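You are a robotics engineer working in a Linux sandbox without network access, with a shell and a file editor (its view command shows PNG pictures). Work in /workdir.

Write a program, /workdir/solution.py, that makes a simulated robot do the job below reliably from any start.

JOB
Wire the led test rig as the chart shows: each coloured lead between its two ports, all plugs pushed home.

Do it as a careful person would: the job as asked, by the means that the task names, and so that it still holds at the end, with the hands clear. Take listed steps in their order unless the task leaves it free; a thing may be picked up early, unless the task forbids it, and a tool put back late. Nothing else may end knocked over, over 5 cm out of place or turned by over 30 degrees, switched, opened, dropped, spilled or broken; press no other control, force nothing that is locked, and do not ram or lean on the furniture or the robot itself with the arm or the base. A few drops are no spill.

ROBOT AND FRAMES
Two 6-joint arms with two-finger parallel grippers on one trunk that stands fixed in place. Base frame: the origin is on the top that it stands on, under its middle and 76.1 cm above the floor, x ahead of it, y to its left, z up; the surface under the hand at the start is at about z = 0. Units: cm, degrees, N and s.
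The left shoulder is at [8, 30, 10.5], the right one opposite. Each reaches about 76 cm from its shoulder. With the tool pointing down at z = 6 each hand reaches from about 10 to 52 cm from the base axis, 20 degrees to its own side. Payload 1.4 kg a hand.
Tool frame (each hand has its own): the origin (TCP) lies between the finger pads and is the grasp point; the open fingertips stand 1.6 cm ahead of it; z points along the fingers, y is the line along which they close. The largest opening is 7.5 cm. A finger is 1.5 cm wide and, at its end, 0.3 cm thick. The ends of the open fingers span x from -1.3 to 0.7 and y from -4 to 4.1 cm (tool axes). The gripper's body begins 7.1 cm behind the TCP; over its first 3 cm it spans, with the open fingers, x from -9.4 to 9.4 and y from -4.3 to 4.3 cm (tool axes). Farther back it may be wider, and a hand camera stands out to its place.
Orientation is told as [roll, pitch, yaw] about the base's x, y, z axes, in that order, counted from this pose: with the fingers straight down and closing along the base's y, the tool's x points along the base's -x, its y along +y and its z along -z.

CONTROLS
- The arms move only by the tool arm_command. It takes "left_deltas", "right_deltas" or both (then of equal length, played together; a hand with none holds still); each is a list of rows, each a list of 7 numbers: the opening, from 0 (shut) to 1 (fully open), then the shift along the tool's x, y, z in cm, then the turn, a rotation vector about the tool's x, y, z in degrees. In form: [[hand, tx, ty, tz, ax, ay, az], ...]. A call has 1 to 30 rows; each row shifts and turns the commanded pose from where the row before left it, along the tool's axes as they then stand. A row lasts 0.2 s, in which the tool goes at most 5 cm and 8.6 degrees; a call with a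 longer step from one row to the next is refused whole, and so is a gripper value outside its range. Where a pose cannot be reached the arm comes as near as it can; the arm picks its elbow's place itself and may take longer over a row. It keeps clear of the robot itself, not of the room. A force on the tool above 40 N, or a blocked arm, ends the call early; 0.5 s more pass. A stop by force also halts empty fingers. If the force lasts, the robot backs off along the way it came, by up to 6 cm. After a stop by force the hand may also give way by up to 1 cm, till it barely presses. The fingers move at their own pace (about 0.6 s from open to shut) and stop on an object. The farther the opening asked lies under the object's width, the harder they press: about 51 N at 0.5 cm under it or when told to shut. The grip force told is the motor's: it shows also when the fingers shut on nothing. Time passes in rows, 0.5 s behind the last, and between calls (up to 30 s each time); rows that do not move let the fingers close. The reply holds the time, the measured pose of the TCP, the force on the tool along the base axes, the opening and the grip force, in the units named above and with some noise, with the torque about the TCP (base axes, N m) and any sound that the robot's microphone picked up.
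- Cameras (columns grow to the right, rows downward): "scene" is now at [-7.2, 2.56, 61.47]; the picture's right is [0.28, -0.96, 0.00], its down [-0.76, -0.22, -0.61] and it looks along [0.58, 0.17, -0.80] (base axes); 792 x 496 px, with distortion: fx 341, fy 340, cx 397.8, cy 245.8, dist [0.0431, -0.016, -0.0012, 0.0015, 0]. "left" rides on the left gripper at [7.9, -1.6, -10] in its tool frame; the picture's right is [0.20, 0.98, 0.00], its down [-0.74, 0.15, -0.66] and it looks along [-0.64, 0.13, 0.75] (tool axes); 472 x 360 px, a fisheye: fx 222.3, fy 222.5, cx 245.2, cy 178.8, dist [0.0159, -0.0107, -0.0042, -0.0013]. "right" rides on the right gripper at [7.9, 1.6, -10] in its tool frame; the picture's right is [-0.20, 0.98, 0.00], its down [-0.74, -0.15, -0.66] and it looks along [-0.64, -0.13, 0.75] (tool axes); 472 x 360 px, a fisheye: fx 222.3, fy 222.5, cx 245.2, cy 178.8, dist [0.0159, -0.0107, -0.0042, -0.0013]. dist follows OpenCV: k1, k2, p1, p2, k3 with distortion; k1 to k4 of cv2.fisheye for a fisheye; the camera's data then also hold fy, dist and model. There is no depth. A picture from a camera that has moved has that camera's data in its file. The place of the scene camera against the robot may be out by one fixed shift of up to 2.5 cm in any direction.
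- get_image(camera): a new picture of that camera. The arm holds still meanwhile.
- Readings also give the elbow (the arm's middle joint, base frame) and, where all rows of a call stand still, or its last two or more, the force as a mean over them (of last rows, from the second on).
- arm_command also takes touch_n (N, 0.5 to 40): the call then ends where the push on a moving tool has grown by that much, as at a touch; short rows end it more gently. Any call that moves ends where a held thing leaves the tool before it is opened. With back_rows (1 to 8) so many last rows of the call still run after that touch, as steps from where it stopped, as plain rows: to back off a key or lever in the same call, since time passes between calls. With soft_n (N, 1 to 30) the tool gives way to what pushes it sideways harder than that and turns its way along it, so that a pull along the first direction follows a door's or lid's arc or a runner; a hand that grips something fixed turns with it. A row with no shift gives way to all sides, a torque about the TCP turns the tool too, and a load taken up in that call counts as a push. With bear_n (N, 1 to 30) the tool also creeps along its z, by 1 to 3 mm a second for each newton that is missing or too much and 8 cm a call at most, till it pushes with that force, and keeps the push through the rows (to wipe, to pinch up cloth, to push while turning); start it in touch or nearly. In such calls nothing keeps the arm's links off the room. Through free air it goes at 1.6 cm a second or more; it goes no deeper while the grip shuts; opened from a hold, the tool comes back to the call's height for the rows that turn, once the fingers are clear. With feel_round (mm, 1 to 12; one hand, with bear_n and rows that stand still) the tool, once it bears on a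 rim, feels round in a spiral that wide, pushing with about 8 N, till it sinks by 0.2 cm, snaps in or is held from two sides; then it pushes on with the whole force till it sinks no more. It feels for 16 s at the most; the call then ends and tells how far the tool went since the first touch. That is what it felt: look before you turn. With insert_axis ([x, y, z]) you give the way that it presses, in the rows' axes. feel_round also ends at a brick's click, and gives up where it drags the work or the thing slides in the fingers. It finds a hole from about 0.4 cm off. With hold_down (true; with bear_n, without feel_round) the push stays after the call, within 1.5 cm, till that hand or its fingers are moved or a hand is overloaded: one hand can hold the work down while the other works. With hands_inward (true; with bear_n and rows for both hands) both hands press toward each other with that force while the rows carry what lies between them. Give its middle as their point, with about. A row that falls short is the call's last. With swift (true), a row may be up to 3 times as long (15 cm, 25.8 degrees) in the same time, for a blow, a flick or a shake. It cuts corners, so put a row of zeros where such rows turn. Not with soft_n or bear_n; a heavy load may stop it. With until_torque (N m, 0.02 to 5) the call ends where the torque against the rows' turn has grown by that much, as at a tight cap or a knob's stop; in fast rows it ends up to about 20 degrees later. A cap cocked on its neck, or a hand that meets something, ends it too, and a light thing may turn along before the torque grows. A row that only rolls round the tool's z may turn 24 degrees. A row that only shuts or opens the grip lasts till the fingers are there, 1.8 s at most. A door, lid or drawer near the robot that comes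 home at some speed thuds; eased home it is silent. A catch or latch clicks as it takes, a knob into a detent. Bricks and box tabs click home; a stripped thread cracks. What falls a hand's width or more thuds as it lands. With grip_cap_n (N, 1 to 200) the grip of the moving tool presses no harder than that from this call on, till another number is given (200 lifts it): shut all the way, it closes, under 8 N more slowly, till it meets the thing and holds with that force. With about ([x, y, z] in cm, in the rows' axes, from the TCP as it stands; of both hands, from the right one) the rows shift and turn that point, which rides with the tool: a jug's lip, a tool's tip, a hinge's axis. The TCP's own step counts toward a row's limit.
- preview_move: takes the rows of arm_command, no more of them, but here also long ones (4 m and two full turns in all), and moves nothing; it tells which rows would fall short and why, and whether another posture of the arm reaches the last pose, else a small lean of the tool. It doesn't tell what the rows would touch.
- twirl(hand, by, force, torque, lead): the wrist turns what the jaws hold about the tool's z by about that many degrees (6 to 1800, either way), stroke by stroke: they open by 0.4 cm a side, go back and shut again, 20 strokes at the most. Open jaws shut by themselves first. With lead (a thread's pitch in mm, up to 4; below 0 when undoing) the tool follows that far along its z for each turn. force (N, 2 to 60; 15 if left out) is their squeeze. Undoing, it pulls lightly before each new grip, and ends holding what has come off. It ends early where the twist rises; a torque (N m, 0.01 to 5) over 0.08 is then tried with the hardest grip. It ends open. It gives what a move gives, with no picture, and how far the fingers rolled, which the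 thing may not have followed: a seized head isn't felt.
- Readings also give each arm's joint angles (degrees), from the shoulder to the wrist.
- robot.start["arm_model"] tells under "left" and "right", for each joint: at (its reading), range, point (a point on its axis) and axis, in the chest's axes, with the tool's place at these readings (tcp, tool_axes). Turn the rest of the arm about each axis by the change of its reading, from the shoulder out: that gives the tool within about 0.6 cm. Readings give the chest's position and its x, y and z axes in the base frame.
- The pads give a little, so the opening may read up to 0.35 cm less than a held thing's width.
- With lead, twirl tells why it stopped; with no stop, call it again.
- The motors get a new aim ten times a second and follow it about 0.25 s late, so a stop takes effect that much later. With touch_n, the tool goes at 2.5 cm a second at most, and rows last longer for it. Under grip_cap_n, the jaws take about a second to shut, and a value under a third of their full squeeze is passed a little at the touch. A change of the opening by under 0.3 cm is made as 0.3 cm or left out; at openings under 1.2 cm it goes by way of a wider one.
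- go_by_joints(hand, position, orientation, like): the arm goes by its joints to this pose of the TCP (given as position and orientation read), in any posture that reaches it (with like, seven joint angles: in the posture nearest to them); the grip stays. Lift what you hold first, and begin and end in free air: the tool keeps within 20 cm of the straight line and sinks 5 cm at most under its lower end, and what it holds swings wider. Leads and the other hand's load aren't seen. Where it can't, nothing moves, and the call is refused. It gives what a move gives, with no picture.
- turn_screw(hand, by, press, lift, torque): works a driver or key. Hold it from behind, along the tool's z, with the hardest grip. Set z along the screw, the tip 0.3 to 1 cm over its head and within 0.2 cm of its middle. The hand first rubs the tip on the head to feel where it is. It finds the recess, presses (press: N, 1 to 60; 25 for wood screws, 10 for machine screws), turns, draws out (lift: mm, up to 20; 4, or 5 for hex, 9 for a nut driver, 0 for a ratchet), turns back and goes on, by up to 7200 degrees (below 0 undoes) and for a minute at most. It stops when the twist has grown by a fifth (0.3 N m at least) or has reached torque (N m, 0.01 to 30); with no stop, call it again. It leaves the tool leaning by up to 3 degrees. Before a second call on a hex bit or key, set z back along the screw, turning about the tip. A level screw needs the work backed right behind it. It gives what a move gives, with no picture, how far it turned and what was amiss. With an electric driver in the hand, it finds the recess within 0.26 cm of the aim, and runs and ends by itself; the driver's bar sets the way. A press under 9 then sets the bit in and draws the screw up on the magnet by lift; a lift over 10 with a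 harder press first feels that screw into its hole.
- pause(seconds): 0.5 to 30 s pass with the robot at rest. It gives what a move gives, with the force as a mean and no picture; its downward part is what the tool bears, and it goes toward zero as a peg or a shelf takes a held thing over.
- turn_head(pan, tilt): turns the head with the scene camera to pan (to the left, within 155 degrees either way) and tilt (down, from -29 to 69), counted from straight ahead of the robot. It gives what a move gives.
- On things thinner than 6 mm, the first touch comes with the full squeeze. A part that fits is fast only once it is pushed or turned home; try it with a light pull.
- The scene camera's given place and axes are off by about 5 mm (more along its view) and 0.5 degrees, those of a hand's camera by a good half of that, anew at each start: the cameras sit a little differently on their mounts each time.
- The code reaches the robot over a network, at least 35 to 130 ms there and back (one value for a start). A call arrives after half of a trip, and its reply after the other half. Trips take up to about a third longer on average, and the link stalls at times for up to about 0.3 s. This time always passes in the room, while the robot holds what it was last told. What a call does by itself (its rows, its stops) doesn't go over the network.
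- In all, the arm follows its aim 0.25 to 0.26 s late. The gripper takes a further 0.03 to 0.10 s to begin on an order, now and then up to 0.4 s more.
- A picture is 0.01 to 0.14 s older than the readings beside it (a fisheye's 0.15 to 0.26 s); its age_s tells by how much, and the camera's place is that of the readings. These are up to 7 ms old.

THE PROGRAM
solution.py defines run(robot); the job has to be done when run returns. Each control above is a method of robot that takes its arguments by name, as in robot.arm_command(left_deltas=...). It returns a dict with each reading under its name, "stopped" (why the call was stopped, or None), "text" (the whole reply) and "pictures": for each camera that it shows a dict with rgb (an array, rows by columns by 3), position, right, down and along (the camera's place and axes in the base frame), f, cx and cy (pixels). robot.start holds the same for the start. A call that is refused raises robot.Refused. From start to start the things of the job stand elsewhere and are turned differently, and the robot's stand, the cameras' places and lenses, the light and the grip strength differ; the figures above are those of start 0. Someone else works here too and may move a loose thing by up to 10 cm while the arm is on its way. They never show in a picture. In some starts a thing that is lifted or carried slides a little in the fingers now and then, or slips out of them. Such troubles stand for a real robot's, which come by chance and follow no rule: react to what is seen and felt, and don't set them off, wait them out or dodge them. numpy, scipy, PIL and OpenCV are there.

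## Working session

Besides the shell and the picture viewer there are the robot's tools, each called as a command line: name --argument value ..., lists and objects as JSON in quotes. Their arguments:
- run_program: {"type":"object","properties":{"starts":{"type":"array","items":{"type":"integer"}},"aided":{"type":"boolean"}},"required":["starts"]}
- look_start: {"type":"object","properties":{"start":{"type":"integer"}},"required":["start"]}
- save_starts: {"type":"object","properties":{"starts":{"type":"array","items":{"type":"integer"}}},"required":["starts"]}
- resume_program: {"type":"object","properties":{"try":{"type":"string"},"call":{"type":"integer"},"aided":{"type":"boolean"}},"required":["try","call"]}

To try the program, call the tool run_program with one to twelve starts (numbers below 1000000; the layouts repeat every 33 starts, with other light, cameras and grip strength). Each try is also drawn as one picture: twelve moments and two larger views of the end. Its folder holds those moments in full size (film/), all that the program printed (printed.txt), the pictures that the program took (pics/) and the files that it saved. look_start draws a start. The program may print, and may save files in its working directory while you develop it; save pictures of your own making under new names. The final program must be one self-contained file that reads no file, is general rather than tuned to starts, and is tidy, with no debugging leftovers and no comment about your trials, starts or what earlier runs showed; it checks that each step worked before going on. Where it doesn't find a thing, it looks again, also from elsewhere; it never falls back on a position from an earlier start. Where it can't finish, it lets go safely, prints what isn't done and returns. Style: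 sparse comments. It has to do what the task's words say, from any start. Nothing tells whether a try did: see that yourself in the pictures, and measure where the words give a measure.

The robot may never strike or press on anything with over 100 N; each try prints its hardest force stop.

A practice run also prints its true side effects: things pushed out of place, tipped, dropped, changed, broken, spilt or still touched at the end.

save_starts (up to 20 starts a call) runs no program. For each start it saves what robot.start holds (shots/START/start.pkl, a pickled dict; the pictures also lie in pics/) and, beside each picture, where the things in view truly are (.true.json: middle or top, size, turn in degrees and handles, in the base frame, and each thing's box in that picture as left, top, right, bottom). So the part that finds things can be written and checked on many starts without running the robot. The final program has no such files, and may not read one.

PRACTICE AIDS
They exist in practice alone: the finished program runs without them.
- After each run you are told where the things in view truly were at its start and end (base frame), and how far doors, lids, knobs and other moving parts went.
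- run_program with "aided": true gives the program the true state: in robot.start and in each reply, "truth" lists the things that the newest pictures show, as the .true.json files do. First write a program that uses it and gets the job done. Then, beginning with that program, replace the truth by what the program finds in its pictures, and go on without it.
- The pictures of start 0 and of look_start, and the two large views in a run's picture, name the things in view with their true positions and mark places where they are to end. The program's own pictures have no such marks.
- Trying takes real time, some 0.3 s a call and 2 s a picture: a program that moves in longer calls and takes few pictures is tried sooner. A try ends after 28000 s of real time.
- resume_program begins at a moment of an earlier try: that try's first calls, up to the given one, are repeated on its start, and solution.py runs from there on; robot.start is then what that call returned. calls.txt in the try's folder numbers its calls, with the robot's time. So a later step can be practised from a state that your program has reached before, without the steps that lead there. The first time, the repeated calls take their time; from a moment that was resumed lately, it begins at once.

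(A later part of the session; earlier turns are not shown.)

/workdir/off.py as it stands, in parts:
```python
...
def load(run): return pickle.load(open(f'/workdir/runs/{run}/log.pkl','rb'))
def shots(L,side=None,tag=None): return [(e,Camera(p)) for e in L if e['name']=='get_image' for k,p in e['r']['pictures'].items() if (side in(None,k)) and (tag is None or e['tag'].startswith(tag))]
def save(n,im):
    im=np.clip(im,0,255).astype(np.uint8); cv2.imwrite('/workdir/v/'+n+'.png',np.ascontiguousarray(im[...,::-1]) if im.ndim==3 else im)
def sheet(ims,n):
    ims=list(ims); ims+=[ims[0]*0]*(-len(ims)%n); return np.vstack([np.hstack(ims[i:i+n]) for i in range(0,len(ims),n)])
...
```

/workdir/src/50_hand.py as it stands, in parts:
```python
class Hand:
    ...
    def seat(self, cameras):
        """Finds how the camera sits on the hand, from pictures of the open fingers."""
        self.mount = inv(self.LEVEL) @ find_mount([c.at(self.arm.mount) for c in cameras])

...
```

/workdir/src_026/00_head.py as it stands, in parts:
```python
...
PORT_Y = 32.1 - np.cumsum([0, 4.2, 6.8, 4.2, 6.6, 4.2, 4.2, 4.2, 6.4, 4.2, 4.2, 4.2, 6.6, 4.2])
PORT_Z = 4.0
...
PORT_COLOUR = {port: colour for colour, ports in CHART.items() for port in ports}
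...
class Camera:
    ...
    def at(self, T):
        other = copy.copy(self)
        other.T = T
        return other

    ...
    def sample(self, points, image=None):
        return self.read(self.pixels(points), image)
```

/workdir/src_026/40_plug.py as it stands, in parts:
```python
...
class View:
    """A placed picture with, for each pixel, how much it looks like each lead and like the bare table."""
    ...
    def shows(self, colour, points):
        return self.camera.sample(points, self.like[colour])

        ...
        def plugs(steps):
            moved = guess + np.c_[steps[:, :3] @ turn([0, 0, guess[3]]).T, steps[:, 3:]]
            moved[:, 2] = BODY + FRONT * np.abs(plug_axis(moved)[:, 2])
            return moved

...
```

run_program --starts '[162,163,158,160,1003,1013,1019,1022,2001,2005,3006,3012]' --aided true

```text
start 162: the program ran to its end; ended at 761 s after 532 calls; force stops 0; side effects: none; picture: runs/026_start162/film.png
truly, at the start (base frame, cm): black test lead middle [22.3, 24.7, 0.3]; black test plug middle [31.2, 30.5, 0.6], turned -69.0 degrees; black test plug middle [32.8, 26.2, 0.6], turned -69.0 degrees; red test lead middle [21.7, 15.4, 0.3]; red test plug middle [30.3, 21.4, 0.6], turned -68.0 degrees; red test plug middle [32.1, 17.2, 0.6], turned -68.0 degrees; orange test lead middle [28.0, 6.7, 0.3]; orange test plug middle [37.1, 12.0, 0.6], turned -72.0 degrees; orange test plug middle [38.5, 7.7, 0.6], turned -72.0 degrees; blue test lead middle [23.3, -3.6, 0.5]; blue test plug middle [32.3, 0.5, 0.6], turned -80.0 degrees; blue test plug middle [34.4, -2.7, 0.6], turned -77.0 degrees; yellow test lead middle [22.7, -7.8, 0.3]; yellow test plug middle [34.2, -9.9, 0.6], turned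 -108.0 degrees; yellow test plug middle [30.3, -13.4, 0.6], turned -104.0 degrees; green test lead middle [19.5, -23.3, 0.3]
truly, at the end (base frame, cm): black test lead middle [35.9, 15.4, 2.9]; black test plug middle [43.4, 4.6, 4.0], turned -90.0 degrees; black test plug middle [43.4, 26.4, 4.0], turned -90.0 degrees; red test lead middle [33.5, 25.0, 2.2]; red test plug middle [43.4, 30.6, 4.0], turned -90.0 degrees; red test plug middle [43.4, 19.6, 4.0], turned -90.0 degrees; orange test lead middle [33.3, 11.7, 2.1]; orange test plug middle [43.4, 15.4, 4.0], turned -90.0 degrees; orange test plug middle [43.4, 8.8, 4.0], turned -90.0 degrees; blue test lead middle [33.9, -11.2, 2.1]; blue test plug middle [43.4, -3.8, 4.0], turned -90.0 degrees; blue test plug middle [43.4, -18.6, 4.0], turned -90.0 degrees; yellow test lead middle [33.8, -7.2, 2.2]; yellow test plug middle [43.4, 0.4, 4.0], turned -90.0 degrees; yellow test plug middle [43.4, -14.4, 4.0], turned -90.0 degrees; green test lead middle [34.5, -19.9, 2.1]
0 missing ['All plugs are home.'] cpu 72

start 163: the program ran to its end; ended at 896 s after 616 calls; force stops 0; side effects: none; picture: runs/026_start163/film.png
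truly, at the start (base frame, cm): black test lead middle [21.7, 23.2, 0.3]; black test plug middle [30.9, 28.6, 0.6], turned -72.0 degrees; black test plug middle [32.3, 24.2, 0.6], turned -72.0 degrees; red test lead middle [28.7, 16.8, 0.3]; red test plug middle [39.2, 15.4, 0.6], turned -111.0 degrees; red test plug middle [37.6, 11.1, 0.6], turned -111.0 degrees; orange test lead middle [20.6, -1.0, 0.4]; orange test plug middle [29.8, 4.5, 0.6], turned -71.0 degrees; orange test plug middle [30.8, 0.7, 0.6], turned -68.0 degrees; blue test lead middle [26.0, -5.6, 0.4]; blue test plug middle [36.2, -4.3, 0.6], turned -96.0 degrees; blue test plug middle [36.4, -8.9, 0.6], turned -95.0 degrees; yellow test lead middle [20.6, -17.9, 0.3]; yellow test plug middle [29.2, -11.4, 0.6], turned -64.0 degrees; yellow test plug middle [30.6, -15.5, 0.6], turned -66.0 degrees; green test lead middle [20.6, -25.1, 0.4]
truly, at the end (base frame, cm): black test lead middle [35.5, 10.2, 3.0]; black test plug middle [43.4, -0.4, 4.0], turned -91.0 degrees; black test plug middle [43.4, 21.4, 4.0], turned -90.0 degrees; red test lead middle [33.6, 20.2, 2.0]; red test plug middle [43.4, 25.6, 4.0], turned -90.0 degrees; red test plug middle [43.4, 14.6, 4.0], turned -90.0 degrees; orange test lead middle [39.0, 0.6, 4.3]; orange test plug middle [43.4, 10.4, 4.0], turned -89.0 degrees; orange test plug middle [43.4, 3.7, 4.0], turned 92.0 degrees; blue test lead middle [38.0, -12.6, 3.9]; blue test plug middle [43.4, -23.5, 4.0], turned -93.0 degrees; blue test plug middle [43.4, -8.8, 4.0], turned -90.0 degrees; yellow test lead middle [35.1, -9.8, 2.5]; yellow test plug middle [43.4, -4.6, 4.0], turned -90.0 degrees; yellow test plug middle [43.4, -19.4, 4.0], turned -91.0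 degrees; green test lead middle [34.4, -24.7, 2.7]
0 missing ['All plugs are home.'] cpu 88

start 158: the program ran to its end; ended at 828 s after 578 calls; force stops 0; side effects: none; picture: runs/026_start158/film.png
truly, at the start (base frame, cm): black test lead middle [26.9, 35.2, 0.3]; black test plug middle [37.4, 34.3, 0.6], turned -108.0 degrees; black test plug middle [36.0, 29.9, 0.6], turned -108.0 degrees; red test lead middle [19.4, 22.2, 0.3]; red test plug middle [30.0, 22.9, 0.6], turned -99.0 degrees; red test plug middle [29.3, 18.4, 0.6], turned -99.0 degrees; orange test lead middle [26.9, 12.1, 0.3]; orange test plug middle [37.2, 15.3, 0.6], turned -85.0 degrees; orange test plug middle [37.3, 10.7, 0.6], turned -86.0 degrees; blue test lead middle [21.6, 5.7, 0.3]; blue test plug middle [31.8, 5.4, 0.6], turned -106.0 degrees; blue test plug middle [31.6, 1.4, 0.6], turned -104.0 degrees; yellow test lead middle [25.7, -6.0, 0.3]; yellow test plug middle [35.4, -2.9, 0.6], turned -76.0 degrees; yellow test plug middle [36.5, -7.4, 0.6], turned -76.0 degrees; green test lead middle [13.8, -9.3, 0.3]
truly, at the end (base frame, cm): black test lead middle [34.9, 20.5, 2.8]; black test plug middle [43.4, 31.4, 4.0], turned -90.0 degrees; black test plug middle [43.4, 9.6, 4.0], turned -90.0 degrees; red test lead middle [33.5, 30.0, 2.1]; red test plug middle [43.4, 35.6, 4.0], turned -90.0 degrees; red test plug middle [43.4, 24.6, 4.0], turned -90.0 degrees; orange test lead middle [33.3, 17.1, 2.1]; orange test plug middle [43.4, 20.4, 4.0], turned -90.0 degrees; orange test plug middle [43.4, 13.8, 4.0], turned -90.0 degrees; blue test lead middle [33.8, -6.0, 2.1]; blue test plug middle [43.4, 1.2, 4.0], turned -90.0 degrees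; blue test plug middle [43.4, -13.6, 4.0], turned -91.0 degrees; yellow test lead middle [33.9, -2.2, 2.0]; yellow test plug middle [43.4, 5.4, 4.0], turned -90.0 degrees; yellow test plug middle [43.4, -9.4, 4.0], turned -90.0 degrees; green test lead middle [34.5, -15.1, 2.5]
0 missing ['All plugs are home.'] cpu 81

start 160: the program ran to its end; ended at 1009 s after 722 calls; force stops 1, the hardest at 40 N; side effects: none; picture: runs/026_start160/film.png
truly, at the start (base frame, cm): black test lead middle [31.0, 38.9, 0.3]; black test plug middle [41.5, 37.2, 0.6], turned -112.0 degrees; black test plug middle [39.8, 32.9, 0.6], turned -112.0 degrees; red test lead middle [21.0, 15.6, 0.3]; red test plug middle [30.7, 20.2, 0.6], turned -78.0 degrees; red test plug middle [31.5, 15.4, 0.6], turned -74.0 degrees; orange test lead middle [29.2, 11.5, 0.4]; orange test plug middle [38.8, 13.9, 0.6], turned -91.0 degrees; orange test plug middle [40.2, 9.4, 0.6], turned -92.0 degrees; blue test lead middle [27.6, 0.2, 0.3]; blue test plug middle [38.2, 1.2, 0.6], turned -97.0 degrees; blue test plug middle [37.6, -3.3, 0.6], turned -97.0 degrees; yellow test lead middle [23.2, -8.6, 0.3]; yellow test plug middle [33.7, -7.3, 0.6], turned -96.0 degrees; yellow test plug middle [33.2, -11.9, 0.6], turned -96.0 degrees; green test lead middle [26.8, -21.1, 0.3]
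truly, at the end (base frame, cm): black test lead middle [35.2, 15.5, 2.1]; black test plug middle [43.4, 26.4, 4.0], turned -90.0 degrees; black test plug middle [43.4, 4.6, 4.0], turned -91.0 degrees; red test lead middle [33.8, 24.6, 2.0]; red test plug middle [43.4, 30.6, 4.0], turned -90.0 degrees; red test plug middle [43.4, 19.6, 4.0], turned -90.0 degrees; orange test lead middle [33.3, 12.1, 2.1]; orange test plug middle [43.4, 15.4, 4.0], turned -90.0 degrees; orange test plug middle [43.4, 8.8, 4.0], turned -90.0 degrees; blue test lead middle [34.7, -10.6, 2.5]; blue test plug middle [43.4, -18.6, 4.0], turned -90.0 degrees; blue test plug middle [43.4, -3.8, 4.0], turned -89.0 degrees; yellow test lead middle [34.1, -8.6, 2.3]; yellow test plug middle [43.4, 0.4, 4.0], turned -90.0 degrees; yellow test plug middle [43.4, -14.4, 4.0], turned -90.0 degrees; green test lead middle [34.5, -19.9, 2.2]
0 missing ['All plugs are home.'] cpu 104

start 1003: the program ran to its end; ended at 861 s after 606 calls; force stops 0; side effects: none; picture: runs/026_start1003/film.png
truly, at the start (base frame, cm): black test lead middle [26.4, 34.1, 0.3]; black test plug middle [37.0, 34.2, 0.6], turned -102.0 degrees; black test plug middle [36.1, 29.7, 0.6], turned -102.0 degrees; red test lead middle [23.4, 21.5, 0.3]; red test plug middle [33.7, 24.1, 0.6], turned -88.0 degrees; red test plug middle [33.8, 19.5, 0.6], turned -88.0 degrees; orange test lead middle [21.9, 15.0, 0.3]; orange test plug middle [32.5, 14.7, 0.6], turned -104.0 degrees; orange test plug middle [31.4, 10.3, 0.6], turned -104.0 degrees; blue test lead middle [25.4, 2.7, 0.3]; blue test plug middle [35.9, 4.4, 0.6], turned -93.0 degrees; blue test plug middle [35.6, -0.2, 0.6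], turned -93.0 degrees; yellow test lead middle [19.9, -8.0, 0.3]; yellow test plug middle [30.4, -4.6, 0.6], turned -79.0 degrees; yellow test plug middle [29.8, -9.1, 0.6], turned -82.0 degrees; green test lead middle [22.4, -15.9, 0.3]
truly, at the end (base frame, cm): black test lead middle [35.0, 20.6, 2.8]; black test plug middle [43.4, 31.4, 4.0], turned -90.0 degrees; black test plug middle [43.4, 9.6, 4.0], turned -90.0 degrees; red test lead middle [33.5, 30.0, 1.8]; red test plug middle [43.1, 35.6, 4.0], turned -90.0 degrees; red test plug middle [43.4, 24.6, 4.0], turned -90.0 degrees; orange test lead middle [33.3, 17.2, 2.1]; orange test plug middle [43.4, 20.4, 4.0], turned -90.0 degrees; orange test plug middle [43.4, 13.8, 4.0], turned -90.0 degrees; blue test lead middle [33.8, -6.1, 2.2]; blue test plug middle [43.4, 1.2, 4.0], turned -89.0 degrees; blue test plug middle [43.4, -13.6, 4.0], turned -90.0 degrees; yellow test lead middle [33.9, -2.1, 2.0]; yellow test plug middle [43.4, 5.4, 4.0], turned -90.0 degrees; yellow test plug middle [43.4, -9.4, 4.0], turned -90.0 degrees; green test lead middle [34.5, -14.8, 2.1]
0 missing ['All plugs are home.'] cpu 98

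start 1013: the program ran to its end; ended at 759 s after 527 calls; force stops 0; side effects: none; picture: runs/026_start1013/film.png
truly, at the start (base frame, cm): black test lead middle [23.8, 46.2, 0.3]; black test plug middle [34.5, 46.6, 0.6], turned -101.0 degrees; black test plug middle [33.6, 42.0, 0.6], turned -101.0 degrees; red test lead middle [21.4, 27.3, 0.3]; red test plug middle [30.9, 32.0, 0.6], turned -76.0 degrees; red test plug middle [32.0, 27.5, 0.6], turned -76.0 degrees; orange test lead middle [22.6, 20.6, 0.3]; orange test plug middle [32.8, 23.2, 0.6], turned -88.0 degrees; orange test plug middle [33.0, 18.6, 0.6], turned -88.0 degrees; blue test lead middle [23.1, 12.1, 0.3]; blue test plug middle [33.6, 13.8, 0.6], turned -93.0 degrees; blue test plug middle [33.3, 9.2, 0.6], turned -93.0 degrees; yellow test lead middle [16.3, 0.7, 0.3]; yellow test plug middle [26.9, 0.7, 0.6], turned -103.0 degrees; yellow test plug middle [25.9, -3.8, 0.6], turned -103.0 degrees; green test lead middle [15.4, -8.6, 0.3]
truly, at the end (base frame, cm): black test lead middle [29.9, 25.4, 2.8]; black test plug middle [38.4, 36.4, 4.0], turned -90.0 degrees; black test plug middle [38.4, 14.6, 4.0], turned -90.0 degrees; red test lead middle [28.5, 35.0, 2.0]; red test plug middle [38.4, 40.6, 4.0], turned -90.0 degrees; red test plug middle [38.4, 29.6, 4.0], turned -90.0 degrees; orange test lead middle [28.3, 22.1, 2.1]; orange test plug middle [38.4, 25.4, 4.0], turned -90.0 degrees; orange test plug middle [38.4, 18.8, 4.0], turned -90.0 degrees; blue test lead middle [30.1, -1.2, 2.9]; blue test plug middle [38.4, -8.6, 4.0], turned -90.0 degrees; blue test plug middle [38.4, 6.2, 4.0], turned -90.0 degrees; yellow test lead middle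 [28.9, 2.9, 2.0]; yellow test plug middle [38.4, 10.4, 4.0], turned -90.0 degrees; yellow test plug middle [38.4, -4.4, 4.0], turned -90.0 degrees; green test lead middle [29.4, -9.9, 2.5]
0 missing ['All plugs are home.'] cpu 93

start 1019: the program ran to its end; ended at 746 s after 518 calls; force stops 0; side effects: none; picture: runs/026_start1019/film.png
truly, at the start (base frame, cm): black test lead middle [31.4, 45.5, 0.3]; black test plug middle [41.2, 41.3, 0.6], turned -125.0 degrees; black test plug middle [38.5, 37.6, 0.6], turned -125.0 degrees; red test lead middle [19.1, 26.8, 0.3]; red test plug middle [29.3, 24.0, 0.6], turned -118.0 degrees; red test plug middle [27.1, 19.9, 0.6], turned -118.0 degrees; orange test lead middle [29.5, 18.9, 0.3]; orange test plug middle [40.0, 18.4, 0.6], turned -105.0 degrees; orange test plug middle [38.8, 14.0, 0.6], turned -105.0 degrees; blue test lead middle [28.8, 7.9, 0.3]; blue test plug middle [39.2, 6.1, 0.6], turned -113.0 degrees; blue test plug middle [37.4, 1.8, 0.6], turned -113.0 degrees; yellow test lead middle [26.8, -8.0, 0.3]; yellow test plug middle [36.9, -4.6, 0.6], turned -84.0 degrees; yellow test plug middle [37.3, -9.2, 0.6], turned -84.0 degrees; green test lead middle [23.3, -20.7, 0.4]
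truly, at the end (base frame, cm): black test lead middle [34.9, 20.4, 2.7]; black test plug middle [43.4, 31.4, 4.0], turned -90.0 degrees; black test plug middle [43.4, 9.6, 4.0], turned -90.0 degrees; red test lead middle [34.9, 30.3, 2.2]; red test plug middle [43.4, 24.6, 4.0], turned -90.0 degrees; red test plug middle [43.4, 35.6, 4.0], turned -90.0 degrees; orange test lead middle [33.3, 17.1, 2.1]; orange test plug middle [43.4, 20.4, 4.0], turned -90.0 degrees; orange test plug middle [43.4, 13.8, 4.0], turned -90.0 degrees; blue test lead middle [33.9, -5.1, 2.2]; blue test plug middle [43.4, 1.2, 4.0], turned -90.0 degrees; blue test plug middle [43.4, -13.6, 4.0], turned -90.0 degrees; yellow test lead middle [34.0, -3.0, 2.2]; yellow test plug middle [43.4, 5.4, 4.0], turned -90.0 degrees; yellow test plug middle [43.4, -9.4, 4.0], turned -90.0 degrees; green test lead middle [34.4, -14.8, 2.4]
0 missing ['All plugs are home.'] cpu 73

start 1022: the program ran to its end; ended at 846 s after 583 calls; force stops 0; side effects: none; picture: runs/026_start1022/film.png
truly, at the start (base frame, cm): black test lead middle [28.2, 36.6, 0.3]; black test plug middle [35.7, 44.1, 0.6], turned -58.0 degrees; black test plug middle [38.1, 40.3, 0.6], turned -58.0 degrees; red test lead middle [19.4, 29.1, 0.4]; red test plug middle [30.0, 29.8, 0.6], turned -99.0 degrees; red test plug middle [29.3, 25.3, 0.7], turned -99.0 degrees; orange test lead middle [28.3, 24.2, 0.3]; orange test plug middle [38.6, 22.1, 0.6], turned -114.0 degrees; orange test plug middle [36.8, 17.9, 0.6], turned -114.0 degrees; blue test lead middle [27.7, 5.6, 0.3]; blue test plug middle [37.2, 10.2, 0.6], turned -77.0 degrees; blue test plug middle [38.4, 5.7, 0.6], turned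 -77.0 degrees; yellow test lead middle [19.4, 3.4, 0.4]; yellow test plug middle [30.1, 4.8, 0.7], turned -90.0 degrees; yellow test plug middle [29.2, 0.2, 0.6], turned -97.0 degrees; green test lead middle [29.5, -4.4, 0.3]
truly, at the end (base frame, cm): black test lead middle [35.0, 25.4, 2.6]; black test plug middle [43.4, 36.4, 4.0], turned -90.0 degrees; black test plug middle [43.4, 14.6, 4.0], turned -90.0 degrees; red test lead middle [34.7, 35.5, 2.5]; red test plug middle [43.4, 29.6, 4.0], turned -90.0 degrees; red test plug middle [43.4, 40.6, 4.0], turned -90.0 degrees; orange test lead middle [33.3, 22.0, 2.0]; orange test plug middle [43.4, 25.4, 4.0], turned -90.0 degrees; orange test plug middle [43.4, 18.8, 4.0], turned -90.0 degrees; blue test lead middle [33.8, -1.0, 2.3]; blue test plug middle [43.4, 6.2, 4.0], turned -90.0 degrees; blue test plug middle [43.4, -8.6, 4.0], turned -91.0 degrees; yellow test lead middle [33.8, 2.9, 2.1]; yellow test plug middle [43.4, 10.4, 4.0], turned -89.0 degrees; yellow test plug middle [43.4, -4.4, 4.0], turned -90.0 degrees; green test lead middle [34.5, -9.8, 2.3]
0 missing ['All plugs are home.'] cpu 83

start 2001: the program ran to its end; ended at 722 s after 486 calls; force stops 0; side effects: none; picture: runs/026_start2001/film.png
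truly, at the start (base frame, cm): black test lead middle [29.2, 21.7, 0.3]; black test plug middle [37.7, 28.1, 0.6], turned -65.0 degrees; black test plug middle [39.6, 23.9, 0.6], turned -65.0 degrees; red test lead middle [27.0, 13.1, 0.3]; red test plug middle [36.5, 17.8, 0.6], turned -77.0 degrees; red test plug middle [37.6, 13.3, 0.6], turned -77.0 degrees; orange test lead middle [28.2, 4.0, 0.3]; orange test plug middle [38.5, 6.6, 0.6], turned -89.0 degrees; orange test plug middle [38.6, 2.0, 0.6], turned -89.0 degrees; blue test lead middle [23.4, -4.1, 0.3]; blue test plug middle [33.7, -1.5, 0.6], turned -88.0 degrees; blue test plug middle [33.8, -6.1, 0.6], turned -88.0 degrees; yellow test lead middle [22.7, -11.7, 0.5]; yellow test plug middle [32.8, -14.3, 0.8], turned 79.0 degrees; yellow test plug middle [30.6, -17.6, 0.6], turned 48.0 degrees; green test lead middle [24.8, -24.1, 0.3]
truly, at the end (base frame, cm): black test lead middle [36.2, 10.5, 2.8]; black test plug middle [43.4, -0.4, 4.0], turned -90.0 degrees; black test plug middle [43.4, 21.4, 4.0], turned -90.0 degrees; red test lead middle [33.5, 20.1, 2.1]; red test plug middle [43.4, 25.6, 4.0], turned -90.0 degrees; red test plug middle [43.4, 14.6, 4.0], turned -90.0 degrees; orange test lead middle [33.3, 6.9, 2.0]; orange test plug middle [43.4, 10.4, 4.0], turned -90.0 degrees; orange test plug middle [43.4, 3.8, 4.0], turned -90.0 degrees; blue test lead middle [35.2, -16.3, 2.7]; blue test plug middle [43.4, -23.6, 4.0], turned -90.0 degrees; blue test plug middle [43.4, -8.8, 4.0], turned -90.0 degrees; yellow test lead middle [35.5, -12.1, 2.3]; yellow test plug middle [43.4, -4.6, 4.0], turned 91.0 degrees; yellow test plug middle [43.4, -19.4, 4.0], turned 90.0 degrees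; green test lead middle [34.5, -24.9, 2.3]
0 missing ['All plugs are home.'] cpu 80

start 2005: the program ran to its end; ended at 974 s after 656 calls; force stops 1, the hardest at 40 N; side effects: none; picture: runs/026_start2005/film.png
truly, at the start (base frame, cm): black test lead middle [22.1, 26.7, 0.3]; black test plug middle [32.4, 29.0, 0.6], turned -90.0 degrees; black test plug middle [32.5, 24.4, 0.6], turned -90.0 degrees; red test lead middle [24.6, 13.9, 0.3]; red test plug middle [34.7, 17.4, 0.6], turned -84.0 degrees; red test plug middle [35.2, 12.8, 0.6], turned -84.0 degrees; orange test lead middle [21.7, 0.2, 0.3]; orange test plug middle [31.3, 5.3, 0.6], turned -72.0 degrees; orange test plug middle [32.0, 0.9, 0.7], turned -73.0 degrees; blue test lead middle [23.0, -1.8, 0.5]; blue test plug middle [33.2, -4.8, 0.6], turned -121.0 degrees; blue test plug middle [30.8, -8.9, 0.6], turned -115.0 degrees; yellow test lead middle [29.0, -11.6, 0.3]; yellow test plug middle [39.7, -10.7, 0.6], turned -106.0 degrees; yellow test plug middle [38.5, -15.1, 0.6], turned -106.0 degrees; green test lead middle [24.7, -26.1, 0.3]
truly, at the end (base frame, cm): black test lead middle [36.0, 10.5, 3.5]; black test plug middle [43.4, -0.4, 4.0], turned -90.0 degrees; black test plug middle [43.4, 21.4, 4.0], turned -90.0 degrees; red test lead middle [33.5, 20.0, 2.1]; red test plug middle [43.4, 25.6, 4.0], turned -90.0 degrees; red test plug middle [43.4, 14.6, 4.0], turned -90.0 degrees; orange test lead middle [37.1, 1.5, 3.3]; orange test plug middle [43.4, 10.4, 4.0], turned -89.0 degrees; orange test plug middle [43.4, 3.8, 4.0], turned -90.0 degrees; blue test lead middle [37.2, -12.3, 3.6]; blue test plug middle [43.4, -23.6,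 4.0], turned -90.0 degrees; blue test plug middle [43.4, -8.8, 4.0], turned -90.0 degrees; yellow test lead middle [34.0, -12.6, 2.0]; yellow test plug middle [43.4, -4.6, 4.0], turned -90.0 degrees; yellow test plug middle [43.4, -19.4, 4.0], turned -90.0 degrees; green test lead middle [34.5, -24.8, 2.2]
0 missing ['All plugs are home.'] cpu 132

start 3006: the program ran to its end; ended at 795 s after 555 calls; force stops 0; side effects: none; picture: runs/026_start3006/film.png
truly, at the start (base frame, cm): black test lead middle [26.3, 31.5, 0.3]; black test plug middle [35.9, 36.0, 0.6], turned -77.0 degrees; black test plug middle [36.9, 31.5, 0.6], turned -77.0 degrees; red test lead middle [25.8, 20.6, 0.4]; red test plug middle [34.9, 24.8, 0.6], turned -78.0 degrees; red test plug middle [36.3, 22.7, 0.7], turned -71.0 degrees; orange test lead middle [25.5, 17.5, 0.4]; orange test plug middle [36.9, 15.5, 0.6], turned -109.0 degrees; orange test plug middle [32.8, 11.4, 0.6], turned -108.0 degrees; blue test lead middle [25.0, 3.4, 0.3]; blue test plug middle [35.1, 6.5, 0.6], turned -85.0 degrees; blue test plug middle [35.5, 1.9, 0.6], turned -85.0 degrees; yellow test lead middle [23.9, -8.5, 0.4]; yellow test plug middle [33.5, -3.9, 0.6], turned -77.0 degrees; yellow test plug middle [34.5, -8.4, 0.6], turned -77.0 degrees; green test lead middle [20.6, -12.0, 0.3]
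truly, at the end (base frame, cm): black test lead middle [35.3, 20.7, 2.9]; black test plug middle [43.4, 9.6, 4.0], turned -90.0 degrees; black test plug middle [43.4, 31.4, 4.0], turned -90.0 degrees; red test lead middle [33.9, 28.2, 2.2]; red test plug middle [43.4, 35.6, 4.0], turned -89.0 degrees; red test plug middle [43.4, 24.6, 4.0], turned -90.0 degrees; orange test lead middle [33.9, 18.0, 2.1]; orange test plug middle [43.4, 20.4, 4.0], turned -90.0 degrees; orange test plug middle [43.4, 13.8, 4.0], turned -90.0 degrees; blue test lead middle [35.2, -6.2, 2.5]; blue test plug middle [43.4, -13.6, 4.0], turned -90.0 degrees; blue test plug middle [43.4, 1.2, 4.0], turned -90.0 degrees; yellow test lead middle [33.8, -2.0, 2.1]; yellow test plug middle [43.4, 5.4, 4.0], turned -90.0 degrees; yellow test plug middle [43.4, -9.4, 4.0], turned -90.0 degrees; green test lead middle [34.7, -14.2, 2.1]
0 missing ['All plugs are home.'] cpu 80

start 3012: the program ran to its end; ended at 1124 s after 745 calls; force stops 0; side effects: none; picture: runs/026_start3012/film.png
truly, at the start (base frame, cm): black test lead middle [21.7, 34.7, 0.3]; black test plug middle [32.0, 37.1, 0.6], turned -89.0 degrees; black test plug middle [32.1, 32.5, 0.6], turned -89.0 degrees; red test lead middle [20.5, 27.1, 0.3]; red test plug middle [31.0, 25.5, 0.6], turned -111.0 degrees; red test plug middle [29.4, 21.2, 0.6], turned -111.0 degrees; orange test lead middle [21.7, 14.1, 0.3]; orange test plug middle [32.1, 15.9, 0.6], turned -93.0 degrees; orange test plug middle [31.9, 11.3, 0.6], turned -93.0 degrees; blue test lead middle [25.7, 6.4, 0.3]; blue test plug middle [36.3, 6.5, 0.6], turned -102.0 degrees; blue test plug middle [35.4, 2.0, 0.6], turned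 -102.0 degrees; yellow test lead middle [26.8, -8.3, 0.3]; yellow test plug middle [37.0, -5.3, 0.6], turned -87.0 degrees; yellow test plug middle [37.2, -10.0, 0.6], turned -87.0 degrees; green test lead middle [19.8, -10.7, 0.4]
truly, at the end (base frame, cm): black test lead middle [36.4, 20.5, 2.9]; black test plug middle [43.4, 9.6, 4.0], turned -90.0 degrees; black test plug middle [43.4, 31.4, 4.0], turned -90.0 degrees; red test lead middle [34.7, 30.2, 2.3]; red test plug middle [43.4, 35.6, 4.0], turned 90.0 degrees; red test plug middle [43.4, 24.6, 4.0], turned 90.0 degrees; orange test lead middle [33.3, 16.8, 2.1]; orange test plug middle [43.4, 20.4, 4.0], turned -90.0 degrees; orange test plug middle [43.4, 13.8, 4.0], turned -90.0 degrees; blue test lead middle [34.7, -3.6, 2.3]; blue test plug middle [43.4, 1.2, 4.0], turned -90.0 degrees; blue test plug middle [43.4, -13.6, 4.0], turned -91.0 degrees; yellow test lead middle [34.2, -1.2, 2.2]; yellow test plug middle [43.4, 5.4, 4.0], turned -90.0 degrees; yellow test plug middle [43.4, -9.4, 4.0], turned -90.0 degrees; green test lead middle [34.4, -14.9, 2.4]
0 missing ['All plugs are home.'] cpu 129
```

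```bash
cd /workdir; cat > a24.py <<'E'
from off import *
# every change of depth of a plug that has been home
for d in sorted(sum([glob.glob(f'runs/{r}*') for r in sys.argv[1].split(',')],[])):
    S,L=load(d[5:]); state={}; act=''
    xs=[t['centre'][0] for e in L for t in e['r'].get('truth',[]) if 'plug' in t['name'] and abs(t['centre'][2]-4)<.1]
    home=np.median(xs)
    for e in L:
        for t in e['r'].get('truth',[]):
            x,y,z=t['centre']
            if 'plug' in t['name'] and abs(z-4)<.35 and x>home-1.3:
                k=(t['name'][:3],round(y/2.1+.3)); k=next((o for o in state if o[0]==k[0] and abs(state[o][1]-y)<1),k)
                if k in state and abs(state[k][0]-x)>.05 or k not in state and x>home-.05:
                    if k in state: print(d[5:],e['n'],k[0],y,'%.1f>%.1f'%(state[k][0],x),act,[a[0] for a in e.get('notes',[])],e['r'].get('heard'))
                    state[k]=(x,y)
        for a in e.get('notes',[]):
            if a[0] in('wire','tug','press'): act=f"{e['n']}:{a[0]} {a[1]} {a[-1] if a[0]!='tug' else ''}"
E
python3 a24.py 021,023,024,026 | cut -c1-160 | head -40; python3 s.py 026_start1003 | cut -c1-150
```

```text
021_start43 523 bla 26.4 43.4>43.3 513:tug black  ['carry'] None
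021_start43 574 red 30.5 43.4>43.3 566:tug black  [] None
021_start56 499 red 40.6 38.4>38.3 491:wire black 5 ['light'] None
021_start56 504 red 40.5 38.3>38.4 491:wire black 5 [] None
021_start56 505 red 40.6 38.4>38.3 491:wire black 5 [] None
021_start56 511 red 40.5 38.3>38.4 508:tug black  [] None
021_start56 516 red 40.5 38.4>38.3 508:tug black  [] None
026_start1003 476 red 35.7 43.4>43.2 463:wire black 1 [] None
026_start1003 477 red 35.6 43.2>43.1 463:wire black 1 [] None
== 026_start1003 clean 9 of 17 t t861
  19 wire red (-11,21,2)>0 s 12/0!
  54 wire red (-10,17,-49)>2^ s 12/0!
  88 wire yel (-15,-8,12)>6 s 12/0? s 16/0!
  140 wire yel (-13,-12,-63)>9 s 16/0!
  179 wire gre (-13,-23,-13)>12 s 16/0!
  214 wire gre (-10,-18,43)>8^ s 16/0!
  251 wire blu (-10,-4,-3)>7 W0.0 g0.44,-1.18
  270 wire blu (-9,-2,3)>10 s 12/0!
  301 tug blu (-3,4,47)>(-12,-9) s6 k0 cr0.16
  316 wire blu (-8,-5,39)>7^ s 16/4!
  355 wire ora (-13,11,-13)>3^ s 6/0!
  392 wire ora (-13,6,-56)>4 W1.17 g0.25,-1.28^ s 12/0!
  428 wire bla (-9,26,-16)>5 W1.16 g1.21,-0.74 s 16/0!
  463 wire bla (-3,30,43)>1 e-3,-1 c0.19 W0.0 g1.06,-0.83
  480 wire bla (-6,32,59)>1 e-3,-1 s 12/0? s 16/0!
  537 wire pur (-7,-29,-3)>11 e0,-1 s 16/0!
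  572 wire pur (-8,-33,-40)>13 e0,1 s 12/0!
```

```bash
cd /workdir; awk '$1>=463 && $1<=480' runs/026_start1003/notes.txt | cut -c1-170; python3 sv.py 026_start1003:463,480,537,9999; python3 - <<'E'
from off import *
S,L=load('026_start1003')
for e in L[468:479]:
    r=e['r']; print(e['n'],e['name'],r.get('left_position'),r.get('left_ft_force'),r.get('left_grip_width'),r.get('heard'),[t['centre'] for t in r.get('truth',[]) if t['name']=='red test plug'][:1])
b=cv2.imread('v/b.png')[...,::-1]
ims=[c.rgb[::-1,::-1] for e,c in shots(L) if c.fisheye and 463<e['n']<479][:3]
ims=[cv2.resize(255*np.clip(i/np.percentile(i,98),0,1)**.8,(484,369)) for i in ims]
save('b',np.vstack([b,sheet(ims,3)]))
E
```

```text
463 t668 shown [0.98 0.4  0.97 1.07 1.   0.44 1.   1.   0.81 1.01 1.02 0.   0.8  0.  ] [0, 2, 3, 4, 5, 6, 7, 8, 9, 10, 12]
463 t668 loose black [-3.26 30.17 43.2   1.07]
463 t668 loose purple [ -7.35 -29.08  -2.84   1.3 ] [ -7.81 -33.74  -4.1    1.28]
463 t668 wire black [-3.26 30.17  0.64 43.2   0.  ] 0.05 1
465 t672 pick black 6 [-3.49 30.11  0.75 47.77 -4.28] 0.31 7 0 [-3 -1  0]
467 t675 pick black 2 [-3.81 30.27  0.69 48.64 -1.74] 0.19 0 0
471 t681 light 0. 33.7 1.73
472 t683 flat 0. [-1.6 -1.5 16.5] 1.47
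474 t684 shut [ 1.06 -0.   -0.83  0.02] 0. False [-1.8 -2.3 15.9]
479 t693 filled 11 0
480 t693 shown [1.   0.41 0.96 1.07 1.01 0.44 1.   0.99 0.83 1.01 1.03 0.   0.79 0.  ] [0, 2, 3, 4, 5, 6, 7, 8, 9, 10, 12]
480 t693 loose black [-5.8  31.64 59.34  1.15]
480 t693 loose purple [ -7.75 -33.71  -3.71   1.29] [ -7.45 -29.22  -5.     1.27]
480 t693 wire black [-5.8  31.64  0.64 59.34  0.  ] 0.06 1
469 arm_command [40.69, 32.68, 3.68] [4.4, -1.2, -0.9] 2.19 None [[43.4, 35.6, 4.0]]
470 arm_command [40.75, 32.76, 3.07] [-3.8, -1.3, 7.2] 2.19 None [[43.4, 35.6, 3.9]]
471 arm_command [40.42, 33.03, 2.42] [-2.4, -0.5, 4.6] 0.0 None [[43.4, 35.6, 4.0]]
472 arm_command [40.31, 32.9, 2.15] [-1.6, -1.5, 16.5] 0.0 None [[43.4, 35.6, 4.0]]
473 arm_command [40.31, 32.9, 2.15] [-1.8, -2.3, 15.9] 0.0 None [[43.4, 35.6, 4.0]]
474 get_image None None None None [[43.4, 35.6, 4.0]]
475 arm_command [40.44, 32.95, 2.47] [-3.0, -0.2, 4.9] 0.0 None [[43.4, 35.6, 4.0]]
476 arm_command [40.43, 32.99, 2.49] [-5.7, -0.2, 2.3] 1.97 None [[43.2, 35.7, 4.0]]
477 arm_command [38.91, 31.99, 14.19] [0.3, 0.4, -3.4] 2.19 None [[43.1, 35.6, 4.0]]
478 arm_command [26.85, 36.52, 18.2] [1.3, -1.3, -1.4] 0.0 None [[43.1, 35.6, 4.0]]
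479 go_by_joints [26.84, 36.43, 18.21] [0.9, -0.6, -2.5] 0.0 None [[43.1, 35.6, 4.0]]
```

View /workdir/v/b.png

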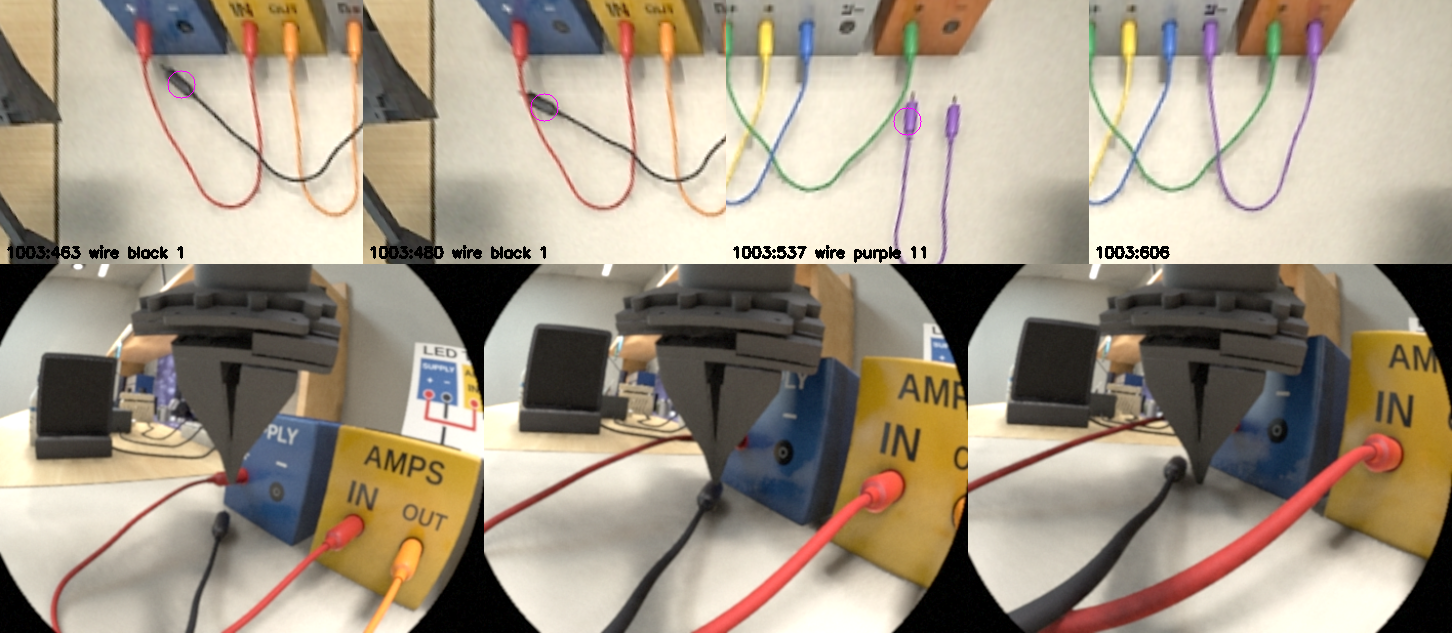

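```bash
cd /workdir
cat > t33.py <<'E'
from off import *
# patches of seated plugs from every scene picture -> v/seat.pkl
out=[]
x,y=np.meshgrid(np.arange(-5.5,1.01,.1),np.arange(-1.5,1.51,.1),indexing='ij')
for d in sorted(sum([glob.glob(f'runs/{r}*') for r in sys.argv[1].split(',')],[])):
    S,L=load(d[5:])
    for e,c in shots(L,'scene'):
        sh=[a for a in e.get('notes',[]) if a[0]=='shown']
        if not sh: continue
        v=View(c.at(e['more']['cam']))
        for p in sh[0][2]:
            P=np.dstack([x,y+PORT_Y[p],0*x+PORT_Z]); out.append((d[5:],e['n'],p,v.shows(PORT_COLOUR[p],P),v.camera.sample(P).astype(np.uint8)))
pickle.dump(out,open('v/seat.pkl','wb')); print(len(out))
E
python3 t33.py 021,023,024,026; python3 - <<'E'
from off import *
D=pickle.load(open('v/seat.pkl','rb')); ims=[]
for n in (463,480):
    R=[d for d in D if d[0]=='026_start1003' and d[1]==n and d[2] in(0,2,3,5,6,8,12)]
    ims+=[np.hstack([np.hstack([d[4][::-1,::-1]*1.3,np.dstack([d[3][::-1,::-1]*230]*3)]) for d in R])]
save('b',cv2.resize(np.vstack(ims),None,fx=3,fy=3))
E
```

```text
5728
```

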